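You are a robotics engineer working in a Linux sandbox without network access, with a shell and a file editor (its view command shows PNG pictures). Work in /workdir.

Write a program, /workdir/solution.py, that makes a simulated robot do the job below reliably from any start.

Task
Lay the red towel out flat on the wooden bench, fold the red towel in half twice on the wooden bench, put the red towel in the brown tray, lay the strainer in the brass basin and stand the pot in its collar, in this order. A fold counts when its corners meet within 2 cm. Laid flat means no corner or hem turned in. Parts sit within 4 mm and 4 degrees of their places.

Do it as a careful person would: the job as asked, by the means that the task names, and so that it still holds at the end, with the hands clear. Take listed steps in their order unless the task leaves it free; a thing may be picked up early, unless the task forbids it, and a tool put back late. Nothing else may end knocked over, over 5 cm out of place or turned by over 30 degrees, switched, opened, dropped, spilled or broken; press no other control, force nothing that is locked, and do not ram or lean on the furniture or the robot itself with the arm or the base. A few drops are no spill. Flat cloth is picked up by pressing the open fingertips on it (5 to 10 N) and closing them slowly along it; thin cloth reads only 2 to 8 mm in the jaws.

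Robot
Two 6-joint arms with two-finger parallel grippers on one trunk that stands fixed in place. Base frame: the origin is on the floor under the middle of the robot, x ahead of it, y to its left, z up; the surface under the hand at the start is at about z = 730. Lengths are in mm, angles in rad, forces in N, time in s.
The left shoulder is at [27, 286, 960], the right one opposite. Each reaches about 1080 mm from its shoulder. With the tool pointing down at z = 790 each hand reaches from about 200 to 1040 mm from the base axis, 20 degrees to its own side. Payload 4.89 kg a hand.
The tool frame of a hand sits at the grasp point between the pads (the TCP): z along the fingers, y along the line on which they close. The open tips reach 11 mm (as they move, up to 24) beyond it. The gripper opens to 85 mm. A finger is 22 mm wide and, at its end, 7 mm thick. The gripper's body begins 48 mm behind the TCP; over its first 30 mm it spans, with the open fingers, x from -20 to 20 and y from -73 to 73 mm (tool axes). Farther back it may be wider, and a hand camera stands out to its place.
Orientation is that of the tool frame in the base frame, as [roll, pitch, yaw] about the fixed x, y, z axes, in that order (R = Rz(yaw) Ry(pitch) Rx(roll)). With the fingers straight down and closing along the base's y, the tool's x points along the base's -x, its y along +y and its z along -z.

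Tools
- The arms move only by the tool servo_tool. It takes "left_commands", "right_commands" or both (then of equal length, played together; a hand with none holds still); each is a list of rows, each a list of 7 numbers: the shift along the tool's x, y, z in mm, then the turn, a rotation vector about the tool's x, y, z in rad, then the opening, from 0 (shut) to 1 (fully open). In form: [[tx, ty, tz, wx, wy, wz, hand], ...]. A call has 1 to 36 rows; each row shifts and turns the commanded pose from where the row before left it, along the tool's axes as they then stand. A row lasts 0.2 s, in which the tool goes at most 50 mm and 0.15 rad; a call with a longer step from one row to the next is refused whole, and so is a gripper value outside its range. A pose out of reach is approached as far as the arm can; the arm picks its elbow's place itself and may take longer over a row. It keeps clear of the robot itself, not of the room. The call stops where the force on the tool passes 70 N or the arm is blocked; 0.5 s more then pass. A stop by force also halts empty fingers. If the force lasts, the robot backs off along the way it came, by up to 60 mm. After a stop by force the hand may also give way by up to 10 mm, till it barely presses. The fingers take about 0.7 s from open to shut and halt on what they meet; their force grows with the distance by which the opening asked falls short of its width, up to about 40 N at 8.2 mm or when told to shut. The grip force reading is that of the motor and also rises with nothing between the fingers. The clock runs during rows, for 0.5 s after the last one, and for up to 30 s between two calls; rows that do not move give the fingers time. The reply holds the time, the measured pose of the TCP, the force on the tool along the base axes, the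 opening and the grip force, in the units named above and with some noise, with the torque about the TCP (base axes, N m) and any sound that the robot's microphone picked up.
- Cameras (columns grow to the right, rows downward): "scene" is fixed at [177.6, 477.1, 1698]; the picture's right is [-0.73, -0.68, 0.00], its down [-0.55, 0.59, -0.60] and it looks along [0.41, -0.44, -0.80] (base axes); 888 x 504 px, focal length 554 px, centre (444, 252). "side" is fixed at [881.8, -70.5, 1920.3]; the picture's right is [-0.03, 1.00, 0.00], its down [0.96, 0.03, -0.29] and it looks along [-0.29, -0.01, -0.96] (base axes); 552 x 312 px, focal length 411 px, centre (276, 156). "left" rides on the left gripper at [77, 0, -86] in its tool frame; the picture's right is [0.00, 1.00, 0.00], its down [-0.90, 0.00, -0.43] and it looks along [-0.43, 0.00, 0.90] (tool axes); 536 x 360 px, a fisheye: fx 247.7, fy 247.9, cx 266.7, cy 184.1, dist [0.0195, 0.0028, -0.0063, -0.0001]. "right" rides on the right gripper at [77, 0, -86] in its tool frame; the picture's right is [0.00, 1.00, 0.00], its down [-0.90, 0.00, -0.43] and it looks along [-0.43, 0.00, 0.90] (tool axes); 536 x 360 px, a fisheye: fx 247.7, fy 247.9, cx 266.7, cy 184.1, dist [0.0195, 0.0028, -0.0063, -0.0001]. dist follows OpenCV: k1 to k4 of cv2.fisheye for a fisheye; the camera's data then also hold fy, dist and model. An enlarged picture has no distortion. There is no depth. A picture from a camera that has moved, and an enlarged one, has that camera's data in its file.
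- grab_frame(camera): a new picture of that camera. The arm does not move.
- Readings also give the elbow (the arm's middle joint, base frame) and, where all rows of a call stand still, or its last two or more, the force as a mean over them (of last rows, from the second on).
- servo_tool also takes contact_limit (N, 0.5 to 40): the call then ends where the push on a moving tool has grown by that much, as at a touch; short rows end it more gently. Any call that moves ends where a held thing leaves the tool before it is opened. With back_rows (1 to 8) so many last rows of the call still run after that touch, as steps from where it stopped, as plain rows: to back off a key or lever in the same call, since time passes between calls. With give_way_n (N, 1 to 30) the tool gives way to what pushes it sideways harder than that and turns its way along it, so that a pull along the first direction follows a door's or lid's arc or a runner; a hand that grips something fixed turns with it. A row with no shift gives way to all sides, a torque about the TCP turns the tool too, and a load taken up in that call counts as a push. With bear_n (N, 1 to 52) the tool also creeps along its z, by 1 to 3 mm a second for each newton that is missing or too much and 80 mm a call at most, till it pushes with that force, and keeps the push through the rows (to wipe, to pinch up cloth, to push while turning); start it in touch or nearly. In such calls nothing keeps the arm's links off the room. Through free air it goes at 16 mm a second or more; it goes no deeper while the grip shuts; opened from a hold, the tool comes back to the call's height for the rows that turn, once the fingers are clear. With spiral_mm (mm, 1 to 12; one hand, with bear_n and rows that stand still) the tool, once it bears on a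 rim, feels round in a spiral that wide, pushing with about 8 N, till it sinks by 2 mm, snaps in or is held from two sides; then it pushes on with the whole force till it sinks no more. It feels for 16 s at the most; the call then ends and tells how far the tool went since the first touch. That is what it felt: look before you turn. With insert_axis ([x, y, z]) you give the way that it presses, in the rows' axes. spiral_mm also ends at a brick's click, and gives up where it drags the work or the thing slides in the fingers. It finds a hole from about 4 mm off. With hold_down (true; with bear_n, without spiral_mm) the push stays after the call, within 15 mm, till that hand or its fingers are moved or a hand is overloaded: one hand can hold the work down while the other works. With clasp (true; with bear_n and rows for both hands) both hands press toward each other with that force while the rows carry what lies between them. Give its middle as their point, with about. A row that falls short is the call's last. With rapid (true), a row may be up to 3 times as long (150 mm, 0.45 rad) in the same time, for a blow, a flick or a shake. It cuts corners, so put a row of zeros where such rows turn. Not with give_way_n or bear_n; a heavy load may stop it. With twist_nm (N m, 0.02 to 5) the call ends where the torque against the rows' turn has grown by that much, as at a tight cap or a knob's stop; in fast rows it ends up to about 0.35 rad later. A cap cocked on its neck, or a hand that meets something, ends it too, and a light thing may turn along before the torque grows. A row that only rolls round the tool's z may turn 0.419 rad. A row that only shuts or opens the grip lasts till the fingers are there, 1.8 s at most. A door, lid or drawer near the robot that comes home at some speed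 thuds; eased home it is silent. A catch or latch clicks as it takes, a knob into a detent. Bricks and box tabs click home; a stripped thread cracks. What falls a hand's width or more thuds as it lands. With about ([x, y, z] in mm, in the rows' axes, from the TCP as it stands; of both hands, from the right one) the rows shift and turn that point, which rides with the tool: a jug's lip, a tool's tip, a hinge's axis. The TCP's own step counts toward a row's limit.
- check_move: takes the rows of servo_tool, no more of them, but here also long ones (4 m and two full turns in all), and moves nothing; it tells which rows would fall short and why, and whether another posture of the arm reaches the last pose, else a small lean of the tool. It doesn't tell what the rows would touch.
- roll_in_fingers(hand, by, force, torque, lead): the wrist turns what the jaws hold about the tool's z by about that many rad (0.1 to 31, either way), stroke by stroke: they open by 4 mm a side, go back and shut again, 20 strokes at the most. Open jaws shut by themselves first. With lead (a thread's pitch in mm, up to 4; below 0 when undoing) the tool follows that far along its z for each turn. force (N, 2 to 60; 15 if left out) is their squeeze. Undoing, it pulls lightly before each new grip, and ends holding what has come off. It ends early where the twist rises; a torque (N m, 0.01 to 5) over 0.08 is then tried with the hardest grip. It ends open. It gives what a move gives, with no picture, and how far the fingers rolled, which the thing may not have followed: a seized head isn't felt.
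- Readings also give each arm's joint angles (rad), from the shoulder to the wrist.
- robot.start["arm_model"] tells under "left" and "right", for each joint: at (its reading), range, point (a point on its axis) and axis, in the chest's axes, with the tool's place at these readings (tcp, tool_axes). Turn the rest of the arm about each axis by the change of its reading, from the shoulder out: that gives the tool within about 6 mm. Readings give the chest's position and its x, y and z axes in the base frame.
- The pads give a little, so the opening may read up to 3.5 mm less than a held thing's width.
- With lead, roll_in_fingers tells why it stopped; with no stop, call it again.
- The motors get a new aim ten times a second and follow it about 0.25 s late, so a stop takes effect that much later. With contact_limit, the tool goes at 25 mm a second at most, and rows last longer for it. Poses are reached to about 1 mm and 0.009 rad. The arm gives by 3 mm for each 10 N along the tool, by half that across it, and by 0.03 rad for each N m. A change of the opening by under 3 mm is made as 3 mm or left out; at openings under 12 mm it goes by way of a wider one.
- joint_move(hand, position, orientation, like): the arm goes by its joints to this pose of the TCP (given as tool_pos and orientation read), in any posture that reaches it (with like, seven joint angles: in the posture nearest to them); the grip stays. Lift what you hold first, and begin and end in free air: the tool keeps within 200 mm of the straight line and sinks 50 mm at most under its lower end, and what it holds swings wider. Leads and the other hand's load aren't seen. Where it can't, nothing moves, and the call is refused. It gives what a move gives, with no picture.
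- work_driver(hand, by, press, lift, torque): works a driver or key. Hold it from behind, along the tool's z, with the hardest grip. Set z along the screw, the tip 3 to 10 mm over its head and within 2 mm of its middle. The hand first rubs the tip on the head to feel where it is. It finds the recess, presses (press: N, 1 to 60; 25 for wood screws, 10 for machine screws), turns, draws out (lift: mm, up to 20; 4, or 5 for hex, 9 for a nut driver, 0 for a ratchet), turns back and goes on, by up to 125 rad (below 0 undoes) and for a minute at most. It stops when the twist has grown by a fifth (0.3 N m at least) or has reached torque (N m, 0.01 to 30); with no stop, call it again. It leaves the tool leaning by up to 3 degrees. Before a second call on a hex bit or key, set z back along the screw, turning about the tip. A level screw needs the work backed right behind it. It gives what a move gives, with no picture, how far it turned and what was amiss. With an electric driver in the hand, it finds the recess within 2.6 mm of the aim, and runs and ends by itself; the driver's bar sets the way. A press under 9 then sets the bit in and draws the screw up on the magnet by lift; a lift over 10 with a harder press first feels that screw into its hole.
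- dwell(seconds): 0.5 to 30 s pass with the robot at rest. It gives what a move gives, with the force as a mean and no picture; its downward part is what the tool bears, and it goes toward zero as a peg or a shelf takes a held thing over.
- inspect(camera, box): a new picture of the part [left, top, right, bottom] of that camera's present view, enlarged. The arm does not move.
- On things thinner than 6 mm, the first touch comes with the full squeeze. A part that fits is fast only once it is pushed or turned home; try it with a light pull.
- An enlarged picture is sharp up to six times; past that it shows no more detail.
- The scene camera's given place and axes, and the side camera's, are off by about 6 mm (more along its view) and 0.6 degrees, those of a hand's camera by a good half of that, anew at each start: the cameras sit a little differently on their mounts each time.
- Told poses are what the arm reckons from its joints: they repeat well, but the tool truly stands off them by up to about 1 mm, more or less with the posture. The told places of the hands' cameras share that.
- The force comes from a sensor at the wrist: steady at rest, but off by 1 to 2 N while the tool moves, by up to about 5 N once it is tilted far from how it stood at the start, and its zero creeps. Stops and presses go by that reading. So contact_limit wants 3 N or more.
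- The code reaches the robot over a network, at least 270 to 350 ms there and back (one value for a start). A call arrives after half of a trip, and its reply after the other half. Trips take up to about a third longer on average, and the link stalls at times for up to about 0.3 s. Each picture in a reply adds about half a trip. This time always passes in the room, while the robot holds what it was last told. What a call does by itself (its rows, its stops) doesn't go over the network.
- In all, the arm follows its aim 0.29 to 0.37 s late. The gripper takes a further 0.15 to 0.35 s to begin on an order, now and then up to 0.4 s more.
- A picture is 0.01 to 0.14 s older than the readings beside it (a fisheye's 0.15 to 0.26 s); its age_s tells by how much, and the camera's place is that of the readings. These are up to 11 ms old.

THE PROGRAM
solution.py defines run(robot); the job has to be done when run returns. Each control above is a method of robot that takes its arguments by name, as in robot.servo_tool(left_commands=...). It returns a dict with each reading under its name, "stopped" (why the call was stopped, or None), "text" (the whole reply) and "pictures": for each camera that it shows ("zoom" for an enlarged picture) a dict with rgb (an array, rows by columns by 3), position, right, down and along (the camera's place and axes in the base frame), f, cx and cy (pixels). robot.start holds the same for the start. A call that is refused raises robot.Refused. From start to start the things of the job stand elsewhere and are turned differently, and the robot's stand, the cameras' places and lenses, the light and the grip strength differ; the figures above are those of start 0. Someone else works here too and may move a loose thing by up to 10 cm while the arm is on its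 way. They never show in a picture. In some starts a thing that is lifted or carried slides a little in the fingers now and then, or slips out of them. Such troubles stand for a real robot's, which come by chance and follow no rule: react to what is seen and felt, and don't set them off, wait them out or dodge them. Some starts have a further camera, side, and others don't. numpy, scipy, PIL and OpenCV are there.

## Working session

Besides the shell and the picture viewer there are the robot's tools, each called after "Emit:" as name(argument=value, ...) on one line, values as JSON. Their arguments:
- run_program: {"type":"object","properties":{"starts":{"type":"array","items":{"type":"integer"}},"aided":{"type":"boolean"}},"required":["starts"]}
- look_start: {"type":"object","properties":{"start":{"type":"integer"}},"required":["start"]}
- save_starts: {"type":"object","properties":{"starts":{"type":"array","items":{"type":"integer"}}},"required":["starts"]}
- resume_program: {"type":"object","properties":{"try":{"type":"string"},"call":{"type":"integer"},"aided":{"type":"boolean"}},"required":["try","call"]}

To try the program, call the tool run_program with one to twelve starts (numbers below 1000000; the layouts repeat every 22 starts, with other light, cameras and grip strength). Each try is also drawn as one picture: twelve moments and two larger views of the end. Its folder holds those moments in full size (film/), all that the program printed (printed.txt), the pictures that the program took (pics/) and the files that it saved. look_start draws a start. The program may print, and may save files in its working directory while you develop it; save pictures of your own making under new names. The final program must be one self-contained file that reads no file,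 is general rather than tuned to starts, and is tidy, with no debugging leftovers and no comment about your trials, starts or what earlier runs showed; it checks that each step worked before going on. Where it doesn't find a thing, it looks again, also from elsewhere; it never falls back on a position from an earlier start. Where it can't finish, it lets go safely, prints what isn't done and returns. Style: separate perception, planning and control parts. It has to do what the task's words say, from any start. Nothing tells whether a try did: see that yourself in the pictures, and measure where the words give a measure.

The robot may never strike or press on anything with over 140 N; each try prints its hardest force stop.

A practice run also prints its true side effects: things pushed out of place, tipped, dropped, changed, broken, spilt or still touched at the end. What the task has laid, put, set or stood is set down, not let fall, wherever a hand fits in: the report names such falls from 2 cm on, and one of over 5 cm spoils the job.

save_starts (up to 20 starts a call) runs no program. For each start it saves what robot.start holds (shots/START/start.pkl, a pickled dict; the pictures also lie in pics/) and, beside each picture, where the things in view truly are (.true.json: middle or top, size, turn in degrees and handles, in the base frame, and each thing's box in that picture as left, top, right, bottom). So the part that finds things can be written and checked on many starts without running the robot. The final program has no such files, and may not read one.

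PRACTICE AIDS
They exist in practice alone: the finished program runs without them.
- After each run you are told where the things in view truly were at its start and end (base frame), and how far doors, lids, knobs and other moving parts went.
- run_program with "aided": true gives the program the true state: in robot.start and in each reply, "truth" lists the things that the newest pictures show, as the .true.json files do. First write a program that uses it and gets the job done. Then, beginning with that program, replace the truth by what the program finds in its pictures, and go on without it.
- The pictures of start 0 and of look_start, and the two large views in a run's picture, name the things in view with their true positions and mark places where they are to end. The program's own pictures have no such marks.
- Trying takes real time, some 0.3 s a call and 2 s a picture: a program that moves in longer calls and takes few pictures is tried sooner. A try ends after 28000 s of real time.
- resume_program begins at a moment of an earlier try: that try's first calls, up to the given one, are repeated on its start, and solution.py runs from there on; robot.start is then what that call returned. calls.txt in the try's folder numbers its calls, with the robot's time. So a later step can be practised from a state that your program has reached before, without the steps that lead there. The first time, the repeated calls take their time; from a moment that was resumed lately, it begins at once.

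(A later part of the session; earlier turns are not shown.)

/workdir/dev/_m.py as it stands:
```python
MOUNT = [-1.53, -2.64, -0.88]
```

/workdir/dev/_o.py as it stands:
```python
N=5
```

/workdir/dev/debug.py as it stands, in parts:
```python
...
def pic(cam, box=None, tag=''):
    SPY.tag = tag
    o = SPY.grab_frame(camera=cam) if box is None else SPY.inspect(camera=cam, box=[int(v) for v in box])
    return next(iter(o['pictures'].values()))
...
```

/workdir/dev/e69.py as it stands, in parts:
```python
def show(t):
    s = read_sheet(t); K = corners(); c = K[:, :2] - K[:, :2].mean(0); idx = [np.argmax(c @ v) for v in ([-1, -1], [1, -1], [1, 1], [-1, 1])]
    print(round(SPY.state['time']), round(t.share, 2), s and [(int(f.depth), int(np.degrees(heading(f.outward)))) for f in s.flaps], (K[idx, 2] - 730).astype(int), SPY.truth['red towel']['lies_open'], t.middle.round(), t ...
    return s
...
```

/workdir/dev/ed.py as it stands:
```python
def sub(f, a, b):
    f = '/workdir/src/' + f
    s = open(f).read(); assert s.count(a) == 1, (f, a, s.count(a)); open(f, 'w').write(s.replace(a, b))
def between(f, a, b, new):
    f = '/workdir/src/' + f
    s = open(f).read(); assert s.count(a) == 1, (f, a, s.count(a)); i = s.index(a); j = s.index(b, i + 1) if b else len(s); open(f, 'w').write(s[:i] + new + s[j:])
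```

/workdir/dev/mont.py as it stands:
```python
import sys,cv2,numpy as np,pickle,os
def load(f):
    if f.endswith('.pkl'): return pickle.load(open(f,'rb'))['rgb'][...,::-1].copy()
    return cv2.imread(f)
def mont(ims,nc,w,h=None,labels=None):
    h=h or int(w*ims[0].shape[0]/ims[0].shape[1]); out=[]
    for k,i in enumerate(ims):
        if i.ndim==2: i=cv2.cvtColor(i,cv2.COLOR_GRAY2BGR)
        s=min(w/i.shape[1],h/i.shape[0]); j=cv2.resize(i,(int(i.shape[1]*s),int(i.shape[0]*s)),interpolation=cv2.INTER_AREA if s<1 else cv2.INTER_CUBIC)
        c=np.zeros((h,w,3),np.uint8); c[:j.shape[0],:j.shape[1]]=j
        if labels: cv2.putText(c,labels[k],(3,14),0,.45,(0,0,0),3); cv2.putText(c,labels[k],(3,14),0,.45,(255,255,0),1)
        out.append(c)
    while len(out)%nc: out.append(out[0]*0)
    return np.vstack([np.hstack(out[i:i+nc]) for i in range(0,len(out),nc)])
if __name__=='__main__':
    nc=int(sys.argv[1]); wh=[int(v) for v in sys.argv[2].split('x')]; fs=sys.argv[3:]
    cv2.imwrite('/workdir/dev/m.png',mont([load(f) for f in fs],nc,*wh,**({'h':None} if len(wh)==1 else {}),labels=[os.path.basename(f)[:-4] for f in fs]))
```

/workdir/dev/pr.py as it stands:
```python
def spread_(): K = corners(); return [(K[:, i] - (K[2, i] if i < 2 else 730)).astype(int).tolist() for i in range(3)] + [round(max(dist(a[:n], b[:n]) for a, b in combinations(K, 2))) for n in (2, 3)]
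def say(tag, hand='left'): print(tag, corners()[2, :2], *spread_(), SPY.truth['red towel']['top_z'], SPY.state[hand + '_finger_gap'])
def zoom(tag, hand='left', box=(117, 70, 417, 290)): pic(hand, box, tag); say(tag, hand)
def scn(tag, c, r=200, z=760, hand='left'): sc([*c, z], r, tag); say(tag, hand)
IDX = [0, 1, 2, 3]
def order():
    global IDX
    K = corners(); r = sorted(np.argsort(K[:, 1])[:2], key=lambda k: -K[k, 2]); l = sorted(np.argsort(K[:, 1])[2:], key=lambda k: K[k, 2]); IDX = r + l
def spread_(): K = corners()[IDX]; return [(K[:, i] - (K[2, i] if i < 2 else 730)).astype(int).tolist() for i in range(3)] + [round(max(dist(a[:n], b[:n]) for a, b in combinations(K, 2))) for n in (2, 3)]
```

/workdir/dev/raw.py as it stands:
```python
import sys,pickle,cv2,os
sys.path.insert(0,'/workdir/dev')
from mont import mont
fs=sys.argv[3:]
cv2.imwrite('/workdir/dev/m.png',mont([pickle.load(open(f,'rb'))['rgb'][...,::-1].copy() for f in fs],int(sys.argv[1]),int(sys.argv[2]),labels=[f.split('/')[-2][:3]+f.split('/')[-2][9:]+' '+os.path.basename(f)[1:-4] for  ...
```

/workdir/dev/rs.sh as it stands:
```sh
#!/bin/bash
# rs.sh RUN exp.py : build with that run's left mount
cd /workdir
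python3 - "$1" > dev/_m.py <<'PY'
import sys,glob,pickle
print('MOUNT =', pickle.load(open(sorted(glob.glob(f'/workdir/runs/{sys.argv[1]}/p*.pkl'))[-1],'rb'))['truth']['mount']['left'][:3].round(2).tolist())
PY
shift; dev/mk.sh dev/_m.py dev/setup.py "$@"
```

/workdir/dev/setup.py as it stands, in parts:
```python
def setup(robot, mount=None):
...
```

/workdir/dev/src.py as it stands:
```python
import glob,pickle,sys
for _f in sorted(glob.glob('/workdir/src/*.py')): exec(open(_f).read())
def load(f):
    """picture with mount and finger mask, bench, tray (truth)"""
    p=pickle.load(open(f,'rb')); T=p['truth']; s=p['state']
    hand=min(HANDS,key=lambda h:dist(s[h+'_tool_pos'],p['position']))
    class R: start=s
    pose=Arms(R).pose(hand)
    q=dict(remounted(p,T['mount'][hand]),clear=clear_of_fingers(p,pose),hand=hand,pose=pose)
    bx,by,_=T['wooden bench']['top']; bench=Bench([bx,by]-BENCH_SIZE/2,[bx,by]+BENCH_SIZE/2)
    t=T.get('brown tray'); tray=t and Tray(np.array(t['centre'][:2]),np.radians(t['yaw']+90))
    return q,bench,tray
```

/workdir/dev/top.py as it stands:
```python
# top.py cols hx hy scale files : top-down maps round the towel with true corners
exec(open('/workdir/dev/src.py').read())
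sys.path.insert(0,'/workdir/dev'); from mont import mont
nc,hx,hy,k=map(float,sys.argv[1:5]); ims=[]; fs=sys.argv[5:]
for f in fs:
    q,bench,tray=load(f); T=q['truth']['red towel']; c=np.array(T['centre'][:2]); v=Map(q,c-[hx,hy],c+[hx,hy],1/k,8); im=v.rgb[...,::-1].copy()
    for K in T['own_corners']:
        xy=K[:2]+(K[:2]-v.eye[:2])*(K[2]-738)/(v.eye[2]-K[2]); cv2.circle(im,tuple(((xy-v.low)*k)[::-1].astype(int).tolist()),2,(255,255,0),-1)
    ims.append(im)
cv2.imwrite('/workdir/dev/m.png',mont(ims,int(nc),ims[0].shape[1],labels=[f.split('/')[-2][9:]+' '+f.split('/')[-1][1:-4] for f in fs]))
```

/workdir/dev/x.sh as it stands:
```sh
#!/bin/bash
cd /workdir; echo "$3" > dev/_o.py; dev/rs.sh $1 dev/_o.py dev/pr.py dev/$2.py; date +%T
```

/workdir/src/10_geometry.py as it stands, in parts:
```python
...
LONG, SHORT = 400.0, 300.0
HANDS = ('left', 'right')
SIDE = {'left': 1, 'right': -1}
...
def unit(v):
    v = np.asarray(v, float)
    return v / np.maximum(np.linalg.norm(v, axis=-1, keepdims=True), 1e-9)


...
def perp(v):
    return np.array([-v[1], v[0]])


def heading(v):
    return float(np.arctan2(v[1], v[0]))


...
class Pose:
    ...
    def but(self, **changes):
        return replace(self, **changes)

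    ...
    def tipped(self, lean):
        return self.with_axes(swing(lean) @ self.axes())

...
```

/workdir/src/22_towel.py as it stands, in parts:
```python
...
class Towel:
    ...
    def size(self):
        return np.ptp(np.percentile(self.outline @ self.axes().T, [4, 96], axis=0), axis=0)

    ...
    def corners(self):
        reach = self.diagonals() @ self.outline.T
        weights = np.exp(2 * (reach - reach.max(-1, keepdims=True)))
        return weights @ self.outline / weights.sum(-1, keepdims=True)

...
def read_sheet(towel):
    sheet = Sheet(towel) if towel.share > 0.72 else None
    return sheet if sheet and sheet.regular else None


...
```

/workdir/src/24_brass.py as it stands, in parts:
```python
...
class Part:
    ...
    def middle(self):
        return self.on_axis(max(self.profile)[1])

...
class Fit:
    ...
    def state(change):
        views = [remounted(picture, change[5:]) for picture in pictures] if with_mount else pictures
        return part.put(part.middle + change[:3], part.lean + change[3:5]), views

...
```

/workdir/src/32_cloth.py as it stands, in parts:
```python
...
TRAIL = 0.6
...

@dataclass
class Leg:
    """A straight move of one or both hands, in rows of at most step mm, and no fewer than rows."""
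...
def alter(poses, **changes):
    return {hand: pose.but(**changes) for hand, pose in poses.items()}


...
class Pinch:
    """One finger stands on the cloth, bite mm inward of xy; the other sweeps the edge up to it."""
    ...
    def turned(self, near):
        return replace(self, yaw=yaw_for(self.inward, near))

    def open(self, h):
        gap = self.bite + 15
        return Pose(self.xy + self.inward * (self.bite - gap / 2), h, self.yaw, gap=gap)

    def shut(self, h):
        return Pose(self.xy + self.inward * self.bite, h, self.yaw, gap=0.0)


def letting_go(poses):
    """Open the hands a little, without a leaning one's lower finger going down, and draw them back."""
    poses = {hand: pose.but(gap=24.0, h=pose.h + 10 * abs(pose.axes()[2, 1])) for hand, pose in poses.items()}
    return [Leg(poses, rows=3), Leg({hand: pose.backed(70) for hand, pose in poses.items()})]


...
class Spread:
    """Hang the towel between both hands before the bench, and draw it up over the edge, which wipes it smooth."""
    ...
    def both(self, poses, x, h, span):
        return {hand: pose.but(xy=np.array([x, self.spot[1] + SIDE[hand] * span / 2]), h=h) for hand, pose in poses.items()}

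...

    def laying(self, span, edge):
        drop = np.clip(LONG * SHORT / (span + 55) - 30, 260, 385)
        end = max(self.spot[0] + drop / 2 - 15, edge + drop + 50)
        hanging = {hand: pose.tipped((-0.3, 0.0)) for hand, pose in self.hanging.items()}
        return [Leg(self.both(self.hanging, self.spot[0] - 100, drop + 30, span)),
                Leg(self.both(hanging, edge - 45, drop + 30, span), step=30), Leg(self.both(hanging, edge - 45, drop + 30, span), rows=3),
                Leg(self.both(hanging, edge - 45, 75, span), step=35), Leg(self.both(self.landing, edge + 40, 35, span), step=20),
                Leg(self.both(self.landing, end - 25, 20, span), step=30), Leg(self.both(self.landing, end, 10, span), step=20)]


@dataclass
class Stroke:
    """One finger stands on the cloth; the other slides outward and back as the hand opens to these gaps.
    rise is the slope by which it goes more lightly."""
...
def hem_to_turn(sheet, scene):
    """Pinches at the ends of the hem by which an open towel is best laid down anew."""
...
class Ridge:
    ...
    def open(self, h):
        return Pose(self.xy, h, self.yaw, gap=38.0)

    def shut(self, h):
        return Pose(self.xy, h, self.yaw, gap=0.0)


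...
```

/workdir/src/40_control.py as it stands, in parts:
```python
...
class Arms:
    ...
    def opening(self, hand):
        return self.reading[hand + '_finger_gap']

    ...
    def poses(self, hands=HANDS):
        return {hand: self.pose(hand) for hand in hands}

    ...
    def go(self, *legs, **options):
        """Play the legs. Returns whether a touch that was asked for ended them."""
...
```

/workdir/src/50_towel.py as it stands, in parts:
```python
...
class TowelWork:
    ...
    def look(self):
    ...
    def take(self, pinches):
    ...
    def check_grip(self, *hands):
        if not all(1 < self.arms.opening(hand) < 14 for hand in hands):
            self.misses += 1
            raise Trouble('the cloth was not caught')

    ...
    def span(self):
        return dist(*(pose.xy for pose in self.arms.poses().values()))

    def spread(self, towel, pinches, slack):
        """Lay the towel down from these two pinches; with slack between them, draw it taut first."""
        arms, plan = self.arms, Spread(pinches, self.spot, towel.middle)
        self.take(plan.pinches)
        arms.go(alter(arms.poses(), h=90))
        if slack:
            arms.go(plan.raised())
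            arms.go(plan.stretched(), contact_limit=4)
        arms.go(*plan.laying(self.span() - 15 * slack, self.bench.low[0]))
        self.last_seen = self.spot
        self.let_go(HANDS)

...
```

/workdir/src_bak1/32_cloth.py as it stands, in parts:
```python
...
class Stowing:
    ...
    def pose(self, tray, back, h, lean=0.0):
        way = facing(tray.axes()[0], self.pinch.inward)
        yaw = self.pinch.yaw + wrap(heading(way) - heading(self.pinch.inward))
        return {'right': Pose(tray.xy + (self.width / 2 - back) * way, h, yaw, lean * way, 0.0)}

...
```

View /workdir/dev/m.png

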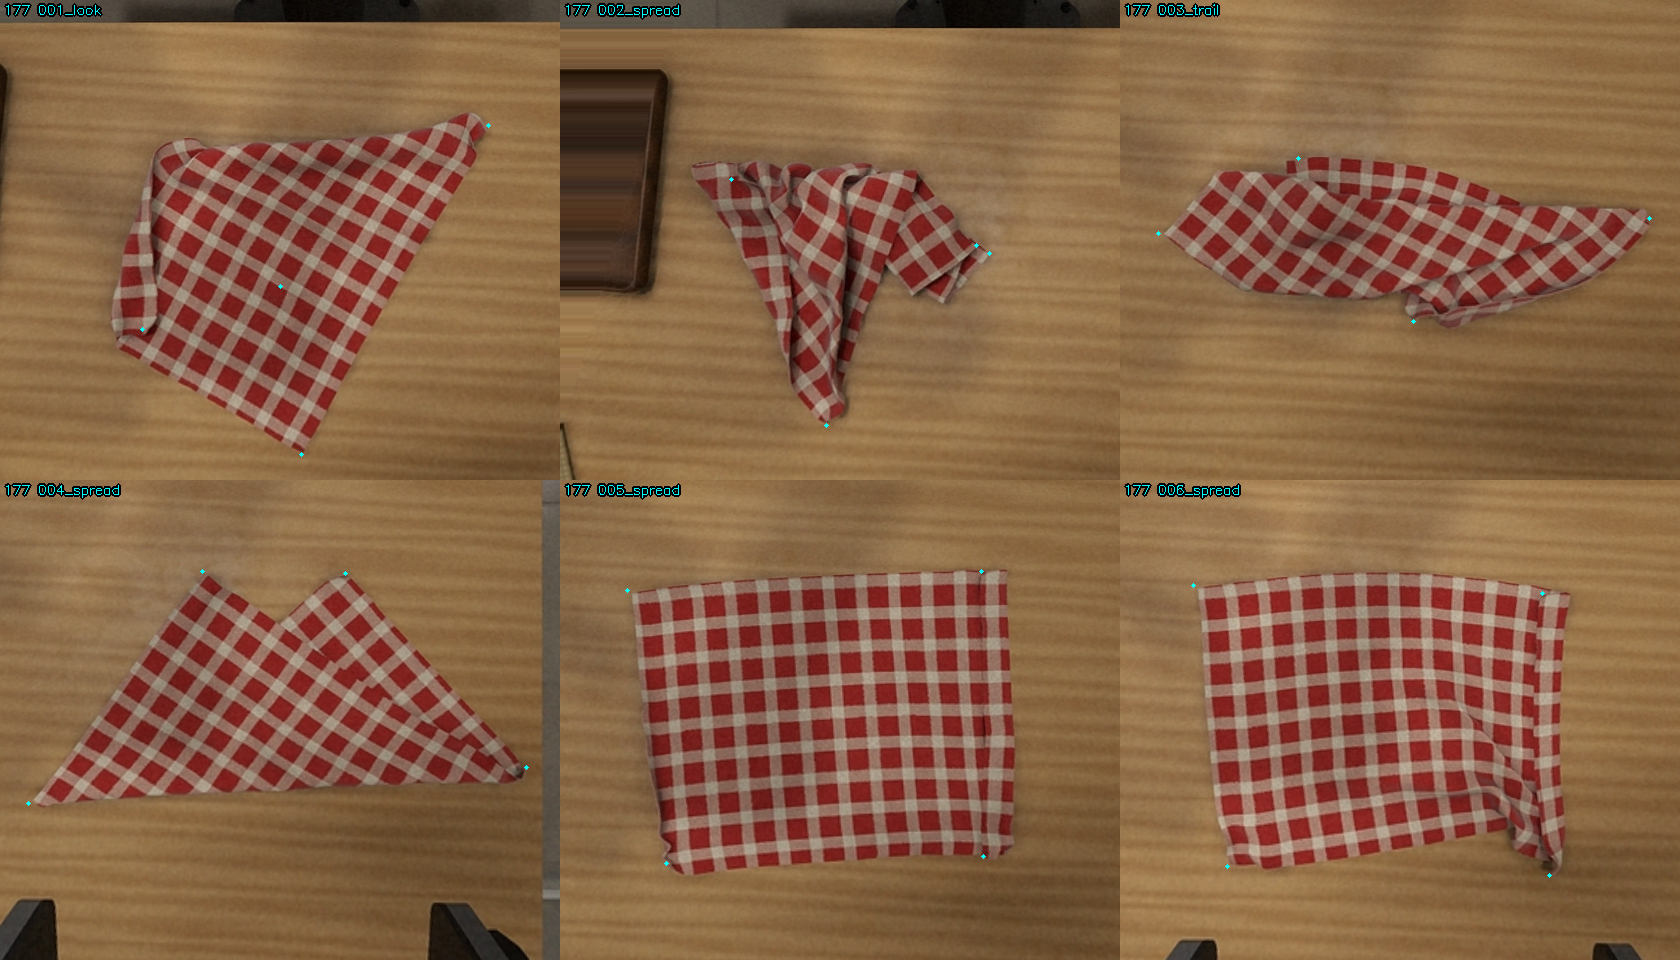

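View /workdir/runs/109_start177/film.png

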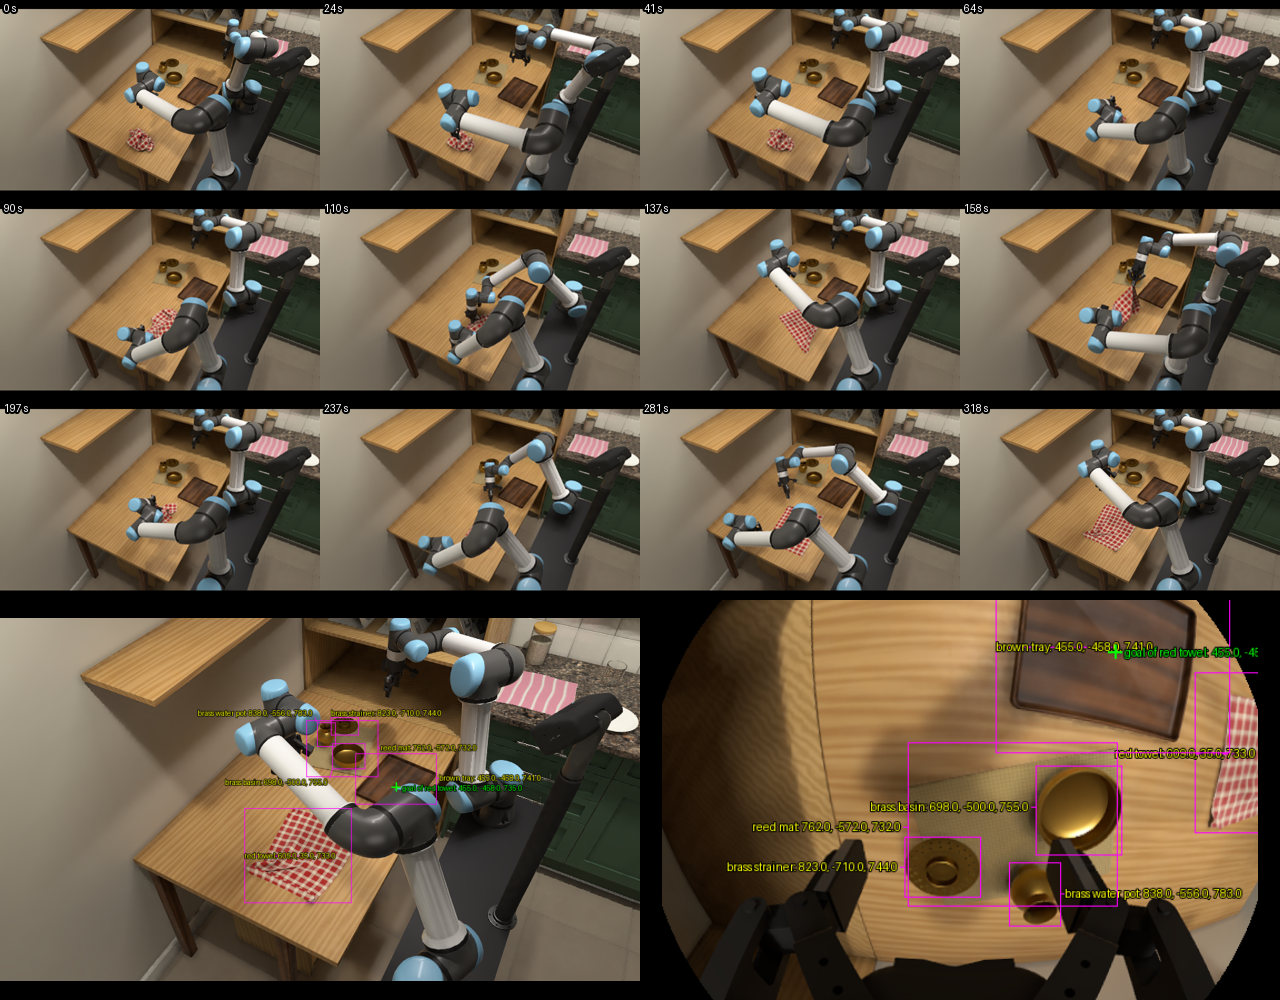

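```bash
cd /workdir && cut -c1-260 runs/109_start177/log.txt | sed -n '1,16p;36,75p'
```

```text
  [4] t=140.0 l [646.4, 39.7, 405.9] F[0.3, -0.4, -0.3] g85.1 r [597.1, -680.0, 291.4] F[-0.2, 0.7, -0.3] g83.2 
pic 1 look [[753, -1, 731], [420, 188, 732], [583, -22, 731], [625, -156, 746]] 0.64 754.0
-- read_sheet (np.float64(0.64), None)
== spread
  [8] t=146.0 l [428.3, 174.9, 128.5] F[0.1, -0.8, 0.3] g57.1 r [734.4, -6.4, 125.7] F[-0.3, 0.5, -0.5] g56.0 
  [11] t=148.2 l [428.2, 173.9, 21.0] F[-0.1, -0.6, 4.2] g57.7 r [734.5, -4.5, 21.2] F[-1.0, 0.5, 2.9] g56.3 
  [17] t=151.5 l [441.6, 148.9, 30.2] F[0.1, -0.3, -0.5] g8.4 r [706.3, -13.8, 30.6] F[-0.5, 0.4, -0.5] g2.0 
  [20] t=152.9 l [441.7, 149.1, 114.3] F[0.4, -0.1, -0.6] g8.4 r [706.3, -13.4, 113.7] F[-0.2, 0.0, -0.7] g2.0 
  [32] t=158.0 l [520.6, 196.8, 357.5] F[-0.5, 0.5, -1.6] g8.7 r [518.7, -113.0, 359.2] F[0.4, -1.4, -1.5] g2.0 
  [40] t=162.1 l [520.6, 250.2, 356.6] F[-0.8, 0.8, -0.8] g0.0 r [518.9, -166.6, 359.4] F[0.4, -1.0, -1.1] g2.0 stopped in row 16 (left hand): the force on the tool changed by as much as was asked; the commanded pose now lies on the row's line, as far along as
  [64] t=170.2 l [621.5, 237.4, 42.8] F[0.8, 0.4, -0.2] g0.0 r [623.7, -153.9, 44.4] F[-1.5, -0.8, 0.1] g2.0 
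  [69] t=172.0 l [703.4, 237.7, 30.7] F[0.4, 0.2, -0.7] g0.0 r [705.3, -152.9, 31.0] F[-1.4, -1.3, 0.4] g2.0 
  [74] t=174.0 l [724.0, 270.9, 93.9] F[0.6, 0.3, -0.6] g24.4 r [733.3, -180.4, 94.8] F[-1.5, -0.4, -1.0] g24.1 
  [77] t=178.5 l [645.6, 40.6, 405.3] F[0.6, -0.2, -0.7] g85.1 r [599.2, -679.5, 291.6] F[-0.2, 0.6, 0.5] g85.1 
pic 2 spread [[717, -139, 731], [535, 13, 737], [543, 26, 735], [477, -212, 774]] 0.32 776.0
-- read_sheet (np.float64(0.33), None)
  [225] t=240.7 l [723.2, 339.5, 94.2] F[0.6, -0.7, -0.9] g24.4 r [721.4, -259.8, 92.9] F[-0.9, -0.6, -0.8] g23.5 
  [230] t=246.2 l [646.3, 38.0, 403.3] F[1.1, -0.1, -0.2] g85.1 r [598.9, -679.7, 291.6] F[-0.4, 1.0, -0.6] g85.1 
pic 4 spread [[695, 324, 741], [498, 1, 731], [731, -173, 738], [503, 143, 747]] 0.58 747.0
-- read_sheet (np.float64(0.57), None)
== spread
  [236] t=252.6 l [694.6, 311.4, 129.8] F[0.7, -0.3, 0.2] g57.1 r [513.2, 3.9, 127.4] F[-1.1, 0.6, -0.3] g58.5 
  [238] t=254.7 l [694.7, 311.6, 20.9] F[0.3, 0.7, 4.4] g57.7 r [513.0, 3.8, 21.1] F[-1.0, 0.8, 2.0] g58.5 
  [249] t=259.6 l [684.3, 285.2, 30.8] F[1.3, 0.2, -0.3] g2.8 r [541.5, 9.1, 31.0] F[-0.8, 0.6, -0.6] g2.8 
  [253] t=261.2 l [684.6, 285.4, 113.8] F[0.4, -0.1, 0.4] g2.8 r [541.6, 9.1, 113.4] F[-0.6, 0.9, 0.0] g2.8 
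  [265] t=266.1 l [520.3, 198.6, 356.7] F[0.0, 0.8, -1.2] g2.5 r [519.8, -113.0, 360.8] F[0.4, -0.3, -1.7] g2.8 
  [270] t=268.6 l [519.9, 220.1, 356.1] F[-0.3, -1.4, -0.7] g2.5 r [519.6, -136.2, 360.0] F[0.5, 1.7, -1.7] g2.8 stopped in row 8 (left hand): the force on the tool changed by as much as was asked; the commanded pose now lies on the row's line, as far along as
  [297] t=276.7 l [614.5, 208.5, 44.2] F[0.0, 0.3, -0.6] g2.5 r [615.7, -124.9, 44.7] F[-1.7, -0.1, -0.1] g2.5 
  [304] t=278.7 l [722.6, 209.4, 31.0] F[0.1, 0.1, 0.1] g2.5 r [724.0, -124.9, 31.2] F[-1.7, -0.4, -0.5] g2.5 
  [309] t=280.7 l [742.8, 242.7, 93.8] F[-0.1, 0.2, -1.0] g24.4 r [753.4, -151.0, 94.5] F[-1.7, 0.3, -0.8] g24.1 
  [314] t=286.4 l [646.8, 40.0, 406.1] F[1.1, -0.1, 0.1] g85.1 r [599.8, -680.3, 291.8] F[-0.1, 0.5, -0.6] g85.1 
pic 5 spread [[719, 192, 732], [722, -123, 747], [450, -168, 731], [431, 190, 733]] 0.89 747.0
-- read_sheet (np.float64(0.89), [(37, 93, 'T'), (29, 92, 'T'), (28, 92, 'T'), (28, 92, 'T'), (27, 90, 'T'), (16, -47, ''), (9, -78, 'T')])
== spread
  [319] t=292.1 l [696.4, 210.9, 129.4] F[0.6, -0.6, -0.7] g56.8 r [721.0, -117.3, 127.9] F[-0.8, 0.5, -0.5] g56.3 
  [322] t=294.2 l [696.5, 210.9, 21.0] F[1.0, 0.2, 2.8] g57.1 r [719.3, -116.7, 21.3] F[-1.0, 0.0, 2.0] g56.3 
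  [335] t=298.2 l [679.4, 187.8, 30.8] F[0.5, -0.1, 0.5] g10.4 r [697.4, -97.6, 30.2] F[-0.4, 0.6, -0.6] g2.8 
  [340] t=299.5 l [678.9, 187.7, 113.7] F[1.8, -0.4, -0.8] g10.4 r [697.3, -97.6, 114.2] F[-0.5, 0.4, -1.4] g2.8 
  [376] t=307.6 l [346.2, 193.9, 64.6] F[-0.6, 0.5, -0.5] g3.1 r [345.1, -114.1, 63.9] F[-1.9, -0.6, -0.2] g2.8 
  [397] t=311.8 l [736.3, 192.9, 30.9] F[0.3, -0.2, -0.5] g3.1 r [735.9, -112.8, 31.0] F[-1.4, -0.2, -0.4] g2.8 
  [404] t=313.8 l [761.6, 223.1, 93.6] F[0.5, -0.2, -0.1] g23.5 r [762.9, -141.3, 94.1] F[-1.8, -0.3, -1.1] g24.4 
  [409] t=317.6 l [645.4, 39.3, 404.0] F[1.8, -0.3, -0.3] g85.1 r [596.8, -679.9, 292.3] F[-0.4, 0.6, -0.7] g85.1 
pic 6 spread [[760, 181, 749], [753, -135, 746], [473, -174, 731], [482, 179, 733]] 0.83 755.0
-- read_sheet (np.float64(0.83), [(35, 64, 'T'), (34, 92, 'T'), (30, 93, 'T'), (28, 95, 'T'), (28, 92, 'T'), (16, -42, 'T'), (14, -34, 'T')])
```

```bash
cd /workdir && cat > /tmp/edit4.py <<'EOF'
exec(open('/workdir/dev/ed.py').read())
between('32_cloth.py', "    def laying(self, span, edge):", "@dataclass\nclass Stroke", '''    def laying(self, span, edge):
        drop = np.clip(LONG * SHORT / (span + 55) - 30, 260, 385)
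        end = max(self.spot[0] + drop / 2 - 15, edge + drop + 50)

        def at(x, h, lean):
            return self.both({hand: pose.tipped((-lean, 0.0)) for hand, pose in self.hanging.items()}, x, h, span)

        return [Leg(at(self.spot[0] - 100, drop + 30, 0.0)), Leg(at(edge - 45, drop + 30, 0.3), step=35),
                Leg(at(edge - 45, drop + 30, 0.3), rows=2), Leg(at(edge - 45, 75, 0.3)), Leg(at(edge + 40, 35, TRAIL), step=20),
                Leg(at(end - 30, 28, TRAIL), step=30), Leg(self.both(self.landing, end, 10, span), step=20)]


''')
sub('50_towel.py', '''contact_limit=4)
''', '''contact_limit=4)
            self.check_grip(*HANDS)
''')
EOF
python3 /tmp/edit4.py; dev/x.sh 084_start163 e69 "N=3"
```

```text
14:01:23
```

Emit:
resume_program(try="084_start163", call=85, aided=true)

```text
start 163: the program ran to its end; ended at 358 s after 32 calls; force stops 0; side effects: none; picture: runs/110_start163/film.png
truly, at the start (base frame, mm): red towel middle [589.0, 153.0, 752.0], its own corners [[663.0, 59.0, 731.0], [564.0, 172.0, 733.0], [507.0, 108.0, 731.0], [686.0, 178.0, 731.0]], 20% lying open; wooden bench top [728.0, -270.0, 730.0], turned 90.0 degrees; towel tray top [451.0, -518.0, 735.0], turned -92.0 degrees; brass basin middle [705.0, -394.0, 755.0], turned -30.0 degrees; brass strainer middle [690.0, -613.0, 744.0], turned -91.0 degrees; brass water pot middle [826.0, -633.0, 783.0], turned -2.0 degrees; reed mat middle [728.0, -535.0, 732.0], turned -90.0 degrees; brown tray middle [451.0, -518.0, 741.0], turned -92.0 degrees
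truly, at the end (base frame, mm): red towel middle [603.0, 59.0, 732.0], its own corners [[479.0, 273.0, 737.0], [456.0, -133.0, 731.0], [737.0, -139.0, 731.0], [743.0, 221.0, 731.0]], 95% lying open; wooden bench top [728.0, -270.0, 730.0], turned 90.0 degrees; towel tray top [451.0, -518.0, 735.0], turned -92.0 degrees; brass basin middle [705.0, -394.0, 755.0], turned -30.0 degrees; brass strainer middle [690.0, -613.0, 744.0], turned -91.0 degrees; brass water pot middle [826.0, -633.0, 783.0], turned -2.0 degrees; reed mat middle [728.0, -535.0, 732.0], turned -90.0 degrees; brown tray middle [451.0, -518.0, 741.0], turned -92.0 degrees
265 1.01 [] [1 1 3 7] 1.0 [560.  27.] [296. 415.]
296 0.99 [(25, 46)] [1 1 1 6] 0.97 [576.  41.] [298. 409.]
326 0.97 [(27, 47)] [1 1 1 6] 0.96 [586.  60.] [299. 407.]
358 0.96 [(30, 40), (10, -58)] [1 1 1 7] 0.95 [601.  60.] [299. 405.]
```

```bash
cd /workdir; python3 dev/top.py 2 200 270 1.2 runs/110_start163/p*.pkl
```

```text
(no output)
```

View /workdir/dev/m.png

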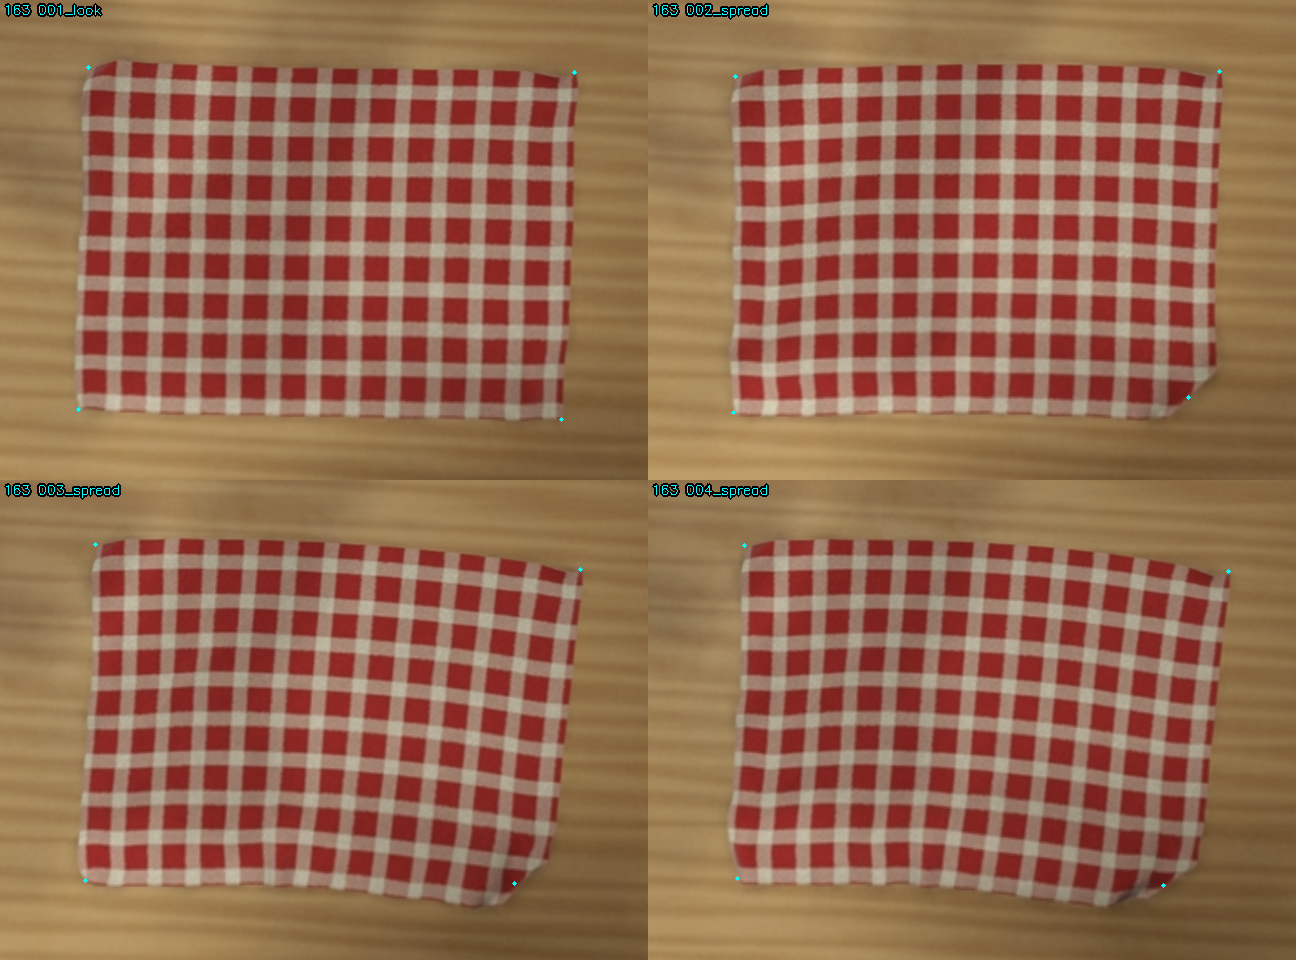

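```bash
cd /workdir && cut -c1-160 runs/110_start163/log.txt | grep -A7 '== spread' | grep -v '1[0-9][0-9]\.[0-9]\] F.*g5'
```

```text
== spread
  [14] t=272.7 l [698.7, 215.8, 20.8] F[1.0, 0.5, 2.3] g56.4 r [689.5, -169.2, 21.1] F[-0.3, 0.1, 2.3] g57.2 
  [23] t=276.1 l [677.1, 196.6, 30.1] F[0.9, -0.2, -0.2] g2.3 r [670.5, -148.7, 30.5] F[0.4, -0.5, -0.6] g2.1 
  [27] t=277.4 l [677.3, 196.2, 114.2] F[0.8, -0.2, -0.1] g2.3 r [670.5, -148.6, 114.0] F[-0.3, 0.1, -0.8] g2.1 
  [56] t=285.6 l [539.9, 227.2, 46.8] F[-1.0, 0.9, 2.1] g2.3 r [539.3, -146.9, 46.5] F[-0.9, -2.1, -0.2] g2.1 
  [68] t=289.0 l [710.4, 222.2, 30.3] F[-1.0, 0.2, 1.4] g2.3 r [709.4, -142.3, 30.0] F[-0.3, -0.8, -0.6] g2.1 
  [72] t=290.9 l [738.0, 248.8, 93.2] F[-1.1, 0.1, 1.2] g24.4 r [735.6, -171.0, 93.0] F[-0.6, -1.5, -0.3] g23.9 
--
== spread
  [85] t=304.0 l [701.5, 210.1, 20.4] F[0.2, -1.1, 2.5] g57.2 r [713.3, -150.5, 21.3] F[1.0, -0.4, 2.6] g56.4 
  [94] t=307.4 l [680.8, 190.8, 30.2] F[0.9, -0.4, -0.5] g2.3 r [691.2, -129.4, 30.3] F[0.5, 0.2, -0.3] g2.1 
  [99] t=308.7 l [680.3, 190.9, 113.1] F[0.0, -0.3, -0.7] g2.3 r [691.6, -129.4, 114.1] F[0.6, -0.2, -0.1] g2.1 
  [137] t=316.9 l [545.4, 213.9, 48.1] F[-0.7, 0.8, 1.8] g2.3 r [543.9, -134.5, 46.8] F[-1.4, -2.2, -1.0] g2.1 
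  [153] t=320.4 l [720.1, 209.4, 29.9] F[-0.3, 0.3, 1.1] g2.3 r [718.6, -130.3, 29.5] F[-1.2, -1.2, 0.2] g1.6 
  [158] t=322.3 l [748.4, 236.3, 93.5] F[-0.2, -0.8, 1.1] g23.7 r [745.6, -158.4, 93.6] F[-0.3, -1.0, -0.4] g23.9 
--
== spread
  [173] t=333.9 l [720.9, 211.9, 20.5] F[0.1, -0.7, 2.7] g57.2 r [714.6, -130.3, 21.1] F[0.4, -1.0, 2.9] g56.4 
  [188] t=337.9 l [699.9, 192.2, 30.2] F[0.8, 0.1, -0.7] g2.9 r [695.1, -109.4, 30.5] F[0.3, 0.5, -0.3] g2.3 
  [194] t=339.3 l [699.6, 192.0, 113.6] F[0.4, -0.9, -0.4] g2.9 r [694.8, -109.5, 113.2] F[-0.4, -0.3, -1.3] g2.3 
  [231] t=347.4 l [535.0, 204.1, 47.6] F[-0.7, 1.1, 1.7] g2.9 r [534.3, -124.8, 48.0] F[-0.8, -1.9, -1.4] g2.3 
  [245] t=351.0 l [728.5, 200.4, 30.9] F[-0.7, 0.7, 1.3] g2.9 r [727.9, -120.8, 31.6] F[-0.2, -1.3, -0.9] g2.3 
  [250] t=353.0 l [756.6, 227.6, 93.9] F[-0.4, 0.3, 1.4] g23.9 r [754.9, -149.2, 94.5] F[-0.2, -1.1, -0.5] g24.4 
```

```bash
cd /workdir && cat > dev/e70.py <<'EOF'
def show(t):
    s = read_sheet(t); K = corners(); c = K[:, :2] - K[:, :2].mean(0); idx = [np.argmax(c @ v) for v in ([-1, -1], [1, -1], [1, 1], [-1, 1])]
    print(round(SPY.state['time']), round(t.share, 2), s and [(int(f.depth), int(np.degrees(heading(f.outward)))) for f in s.flaps], (K[idx, 2] - 730).astype(int), SPY.truth['red towel']['lies_open'], t.middle.round(), t.size().round())
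    return s
def both(tag):
    for h in HANDS: pic(h, (167, 110, 367, 270), tag + h[0])
def run(robot):
    w = setup(robot, MOUNT); a = w.arms; t = w.look(); s = show(t)
    plan = Spread(hem_to_turn(s, w.scene), w.spot, t.middle); w.take(plan.pinches); both('took')
    a.go(alter(a.poses(), h=90)); both('up')
    L = plan.laying(w.span(), w.bench.low[0]); a.go(*L[:-1]); both('draw'); a.go(L[-1]); both('land')
    G = letting_go(a.poses()); a.go(G[0]); both('open'); a.go(G[1]); both('off'); show(w.look())
EOF
dev/x.sh 084_start163 e70 "N=3"
```

```text
14:09:30
```

Emit:
resume_program(try="084_start163", call=85, aided=true)

```text
start 163: the program ran to its end; ended at 303 s after 28 calls; force stops 0; side effects: none; picture: runs/111_start163/film.png
truly, at the start (base frame, mm): red towel middle [589.0, 153.0, 752.0], its own corners [[663.0, 59.0, 731.0], [564.0, 172.0, 733.0], [507.0, 108.0, 731.0], [686.0, 178.0, 731.0]], 20% lying open; wooden bench top [728.0, -270.0, 730.0], turned 90.0 degrees; towel tray top [451.0, -518.0, 735.0], turned -92.0 degrees; brass basin middle [705.0, -394.0, 755.0], turned -30.0 degrees; brass strainer middle [690.0, -613.0, 744.0], turned -91.0 degrees; brass water pot middle [826.0, -633.0, 783.0], turned -2.0 degrees; reed mat middle [728.0, -535.0, 732.0], turned -90.0 degrees; brown tray middle [451.0, -518.0, 741.0], turned -92.0 degrees
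truly, at the end (base frame, mm): red towel middle [577.0, 40.0, 732.0], its own corners [[437.0, 247.0, 736.0], [439.0, -162.0, 731.0], [726.0, -159.0, 731.0], [710.0, 220.0, 731.0]], 96% lying open; wooden bench top [728.0, -270.0, 730.0], turned 90.0 degrees; towel tray top [451.0, -518.0, 735.0], turned -92.0 degrees; brass basin middle [705.0, -394.0, 755.0], turned -30.0 degrees; brass strainer middle [690.0, -613.0, 744.0], turned -91.0 degrees; brass water pot middle [826.0, -633.0, 783.0], turned -2.0 degrees; reed mat middle [728.0, -535.0, 732.0], turned -90.0 degrees; brown tray middle [451.0, -518.0, 741.0], turned -92.0 degrees
265 1.01 [] [1 1 3 7] 1.0 [560.  27.] [296. 415.]
303 0.99 [(27, 46)] [1 1 1 6] 0.96 [575.  40.] [297. 410.]
```

```bash
cd /workdir; python3 dev/raw.py 6 280 runs/111_start163/p*l.pkl runs/111_start163/p*r.pkl
```

```text
(no output)
```

View /workdir/dev/m.png

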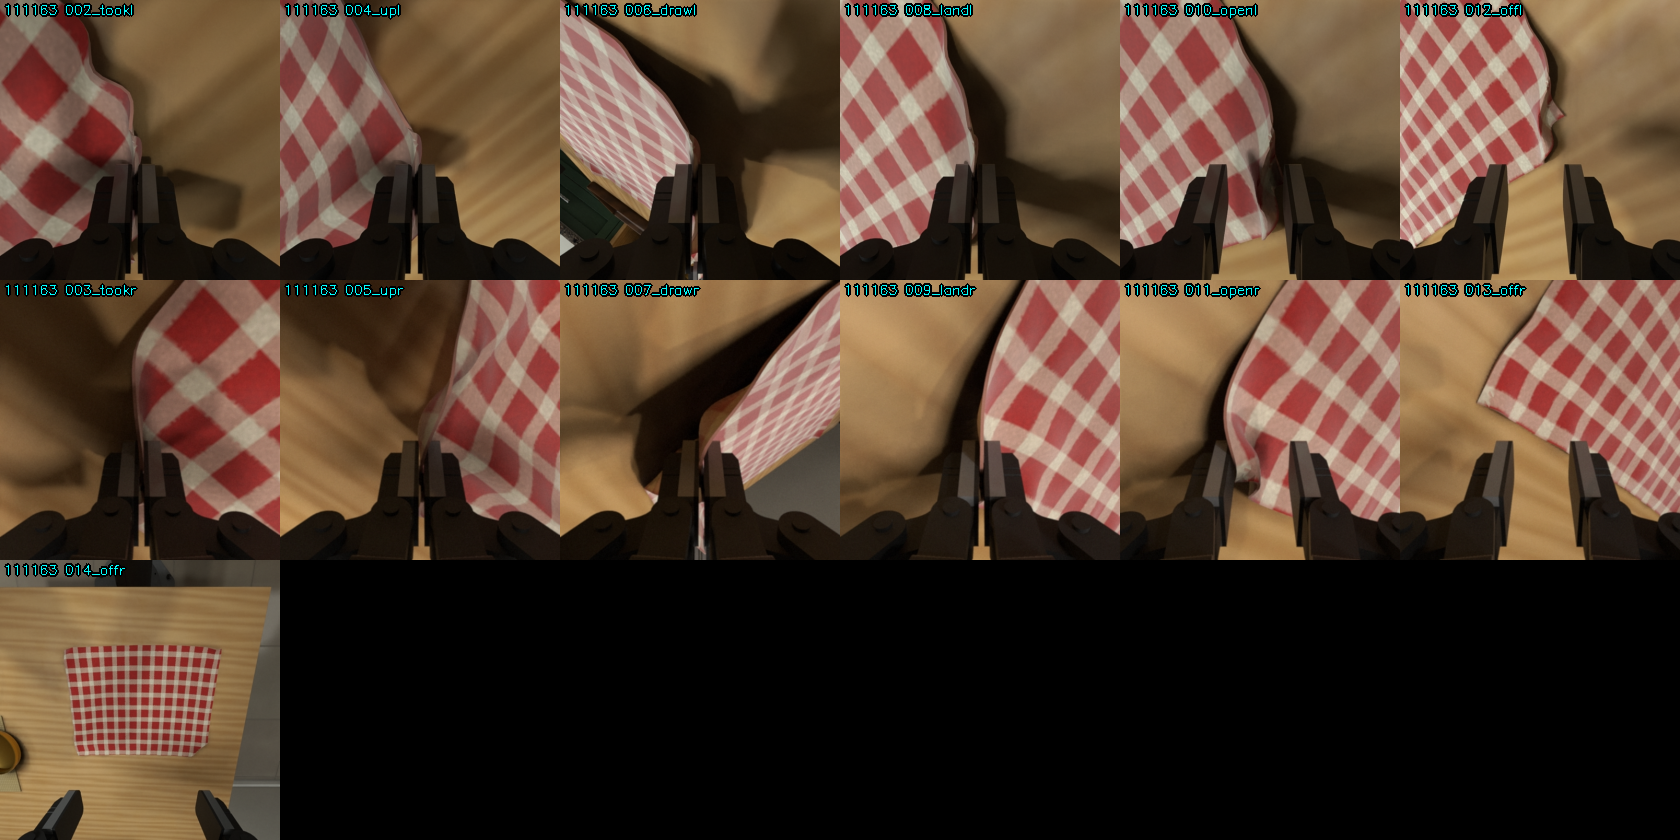

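```bash
cd /workdir && cat > dev/e71.py <<'EOF'
def both(tag):
    for h in HANDS: pic(h, (167, 110, 367, 270), tag + h[0])
def run(robot):
    w = setup(robot, MOUNT); a = w.arms; K = corners(); c = K[:, :2] - K[:, :2].mean(0); idx = {h: np.argmax(c @ [1, SIDE[h]]) for h in HANDS}
    ey = unit(K[idx['left'], :2] - K[idx['right'], :2]); ex = -perp(ey)
    for n, (ang, side, bite) in enumerate(VARS):
        K = corners(); pins = {}
        for h in HANDS:
            inward = -np.cos(ang) * ex - np.sin(ang) * SIDE[h] * ey; along = -np.cos(ang) * SIDE[h] * ey + np.sin(ang) * ex
            pins[h] = Pinch(K[idx[h], :2] + side * along, inward, bite).turned(-0.5 * SIDE[h])
        try: w.take(pins)
        except Trouble as e: w.misses = 0
        both(f'took{n}'); print((ang, side, bite), [(h, a.opening(h), (corners()[idx[h]] - K[idx[h]]).astype(int).tolist()) for h in HANDS], end=' ')
        back = {h: p.shut(9).but(xy=p.shut(0).xy - 4 * p.inward, lean=.6 * p.inward) for h, p in pins.items()}
        a.go(back, *letting_go(back)); both(f'off{n}'); print('after', [(corners()[idx[h]] - K[idx[h]]).astype(int).tolist() for h in HANDS])
EOF
dev/x.sh 084_start163 e71 "VARS=[(.785,0,24),(0,14,30),(1.57,-14,30)]"
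```

```text
14:33:18
```

Emit:
resume_program(try="084_start163", call=85, aided=true)

```text
start 163: the program ran to its end; ended at 306 s after 27 calls; force stops 0; side effects: none; picture: runs/112_start163/film.png
truly, at the start (base frame, mm): red towel middle [589.0, 153.0, 752.0], its own corners [[663.0, 59.0, 731.0], [564.0, 172.0, 733.0], [507.0, 108.0, 731.0], [686.0, 178.0, 731.0]], 20% lying open; wooden bench top [728.0, -270.0, 730.0], turned 90.0 degrees; towel tray top [451.0, -518.0, 735.0], turned -92.0 degrees; brass basin middle [705.0, -394.0, 755.0], turned -30.0 degrees; brass strainer middle [690.0, -613.0, 744.0], turned -91.0 degrees; brass water pot middle [826.0, -633.0, 783.0], turned -2.0 degrees; reed mat middle [728.0, -535.0, 732.0], turned -90.0 degrees; brown tray middle [451.0, -518.0, 741.0], turned -92.0 degrees
truly, at the end (base frame, mm): red towel middle [565.0, 21.0, 732.0], its own corners [[422.0, 229.0, 737.0], [426.0, -179.0, 731.0], [696.0, -182.0, 731.0], [700.0, 216.0, 731.0]], 97% lying open; wooden bench top [728.0, -270.0, 730.0], turned 90.0 degrees; towel tray top [451.0, -518.0, 735.0], turned -92.0 degrees; brass basin middle [705.0, -394.0, 755.0], turned -30.0 degrees; brass strainer middle [690.0, -613.0, 744.0], turned -91.0 degrees; brass water pot middle [826.0, -633.0, 783.0], turned -2.0 degrees; reed mat middle [728.0, -535.0, 732.0], turned -90.0 degrees; brown tray middle [451.0, -518.0, 741.0], turned -92.0 degrees
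(0.785, 0, 24) [('left', 1.6, [-19, -16, 8]), ('right', 1.6, [-19, 16, 4])] after [[-6, -7, 3], [-5, -3, 0]]
(0, 14, 30) [('left', 2.9, [-30, 1, 3]), ('right', 2.9, [-30, 0, 6])] after [[-3, 1, -1], [-6, -3, 0]]
(1.57, -14, 30) [('left', 2.3, [-11, -20, -4]), ('right', 2.1, [-1, 29, 15])] after [[-2, -5, -4], [4, 5, 0]]
```

```bash
cd /workdir; R=$(ls -td runs/*/ | head -1); echo $R; python3 dev/raw.py 6 250 $R/p*l.pkl $R/p*r.pkl
```

```text
runs/112_start163/
```

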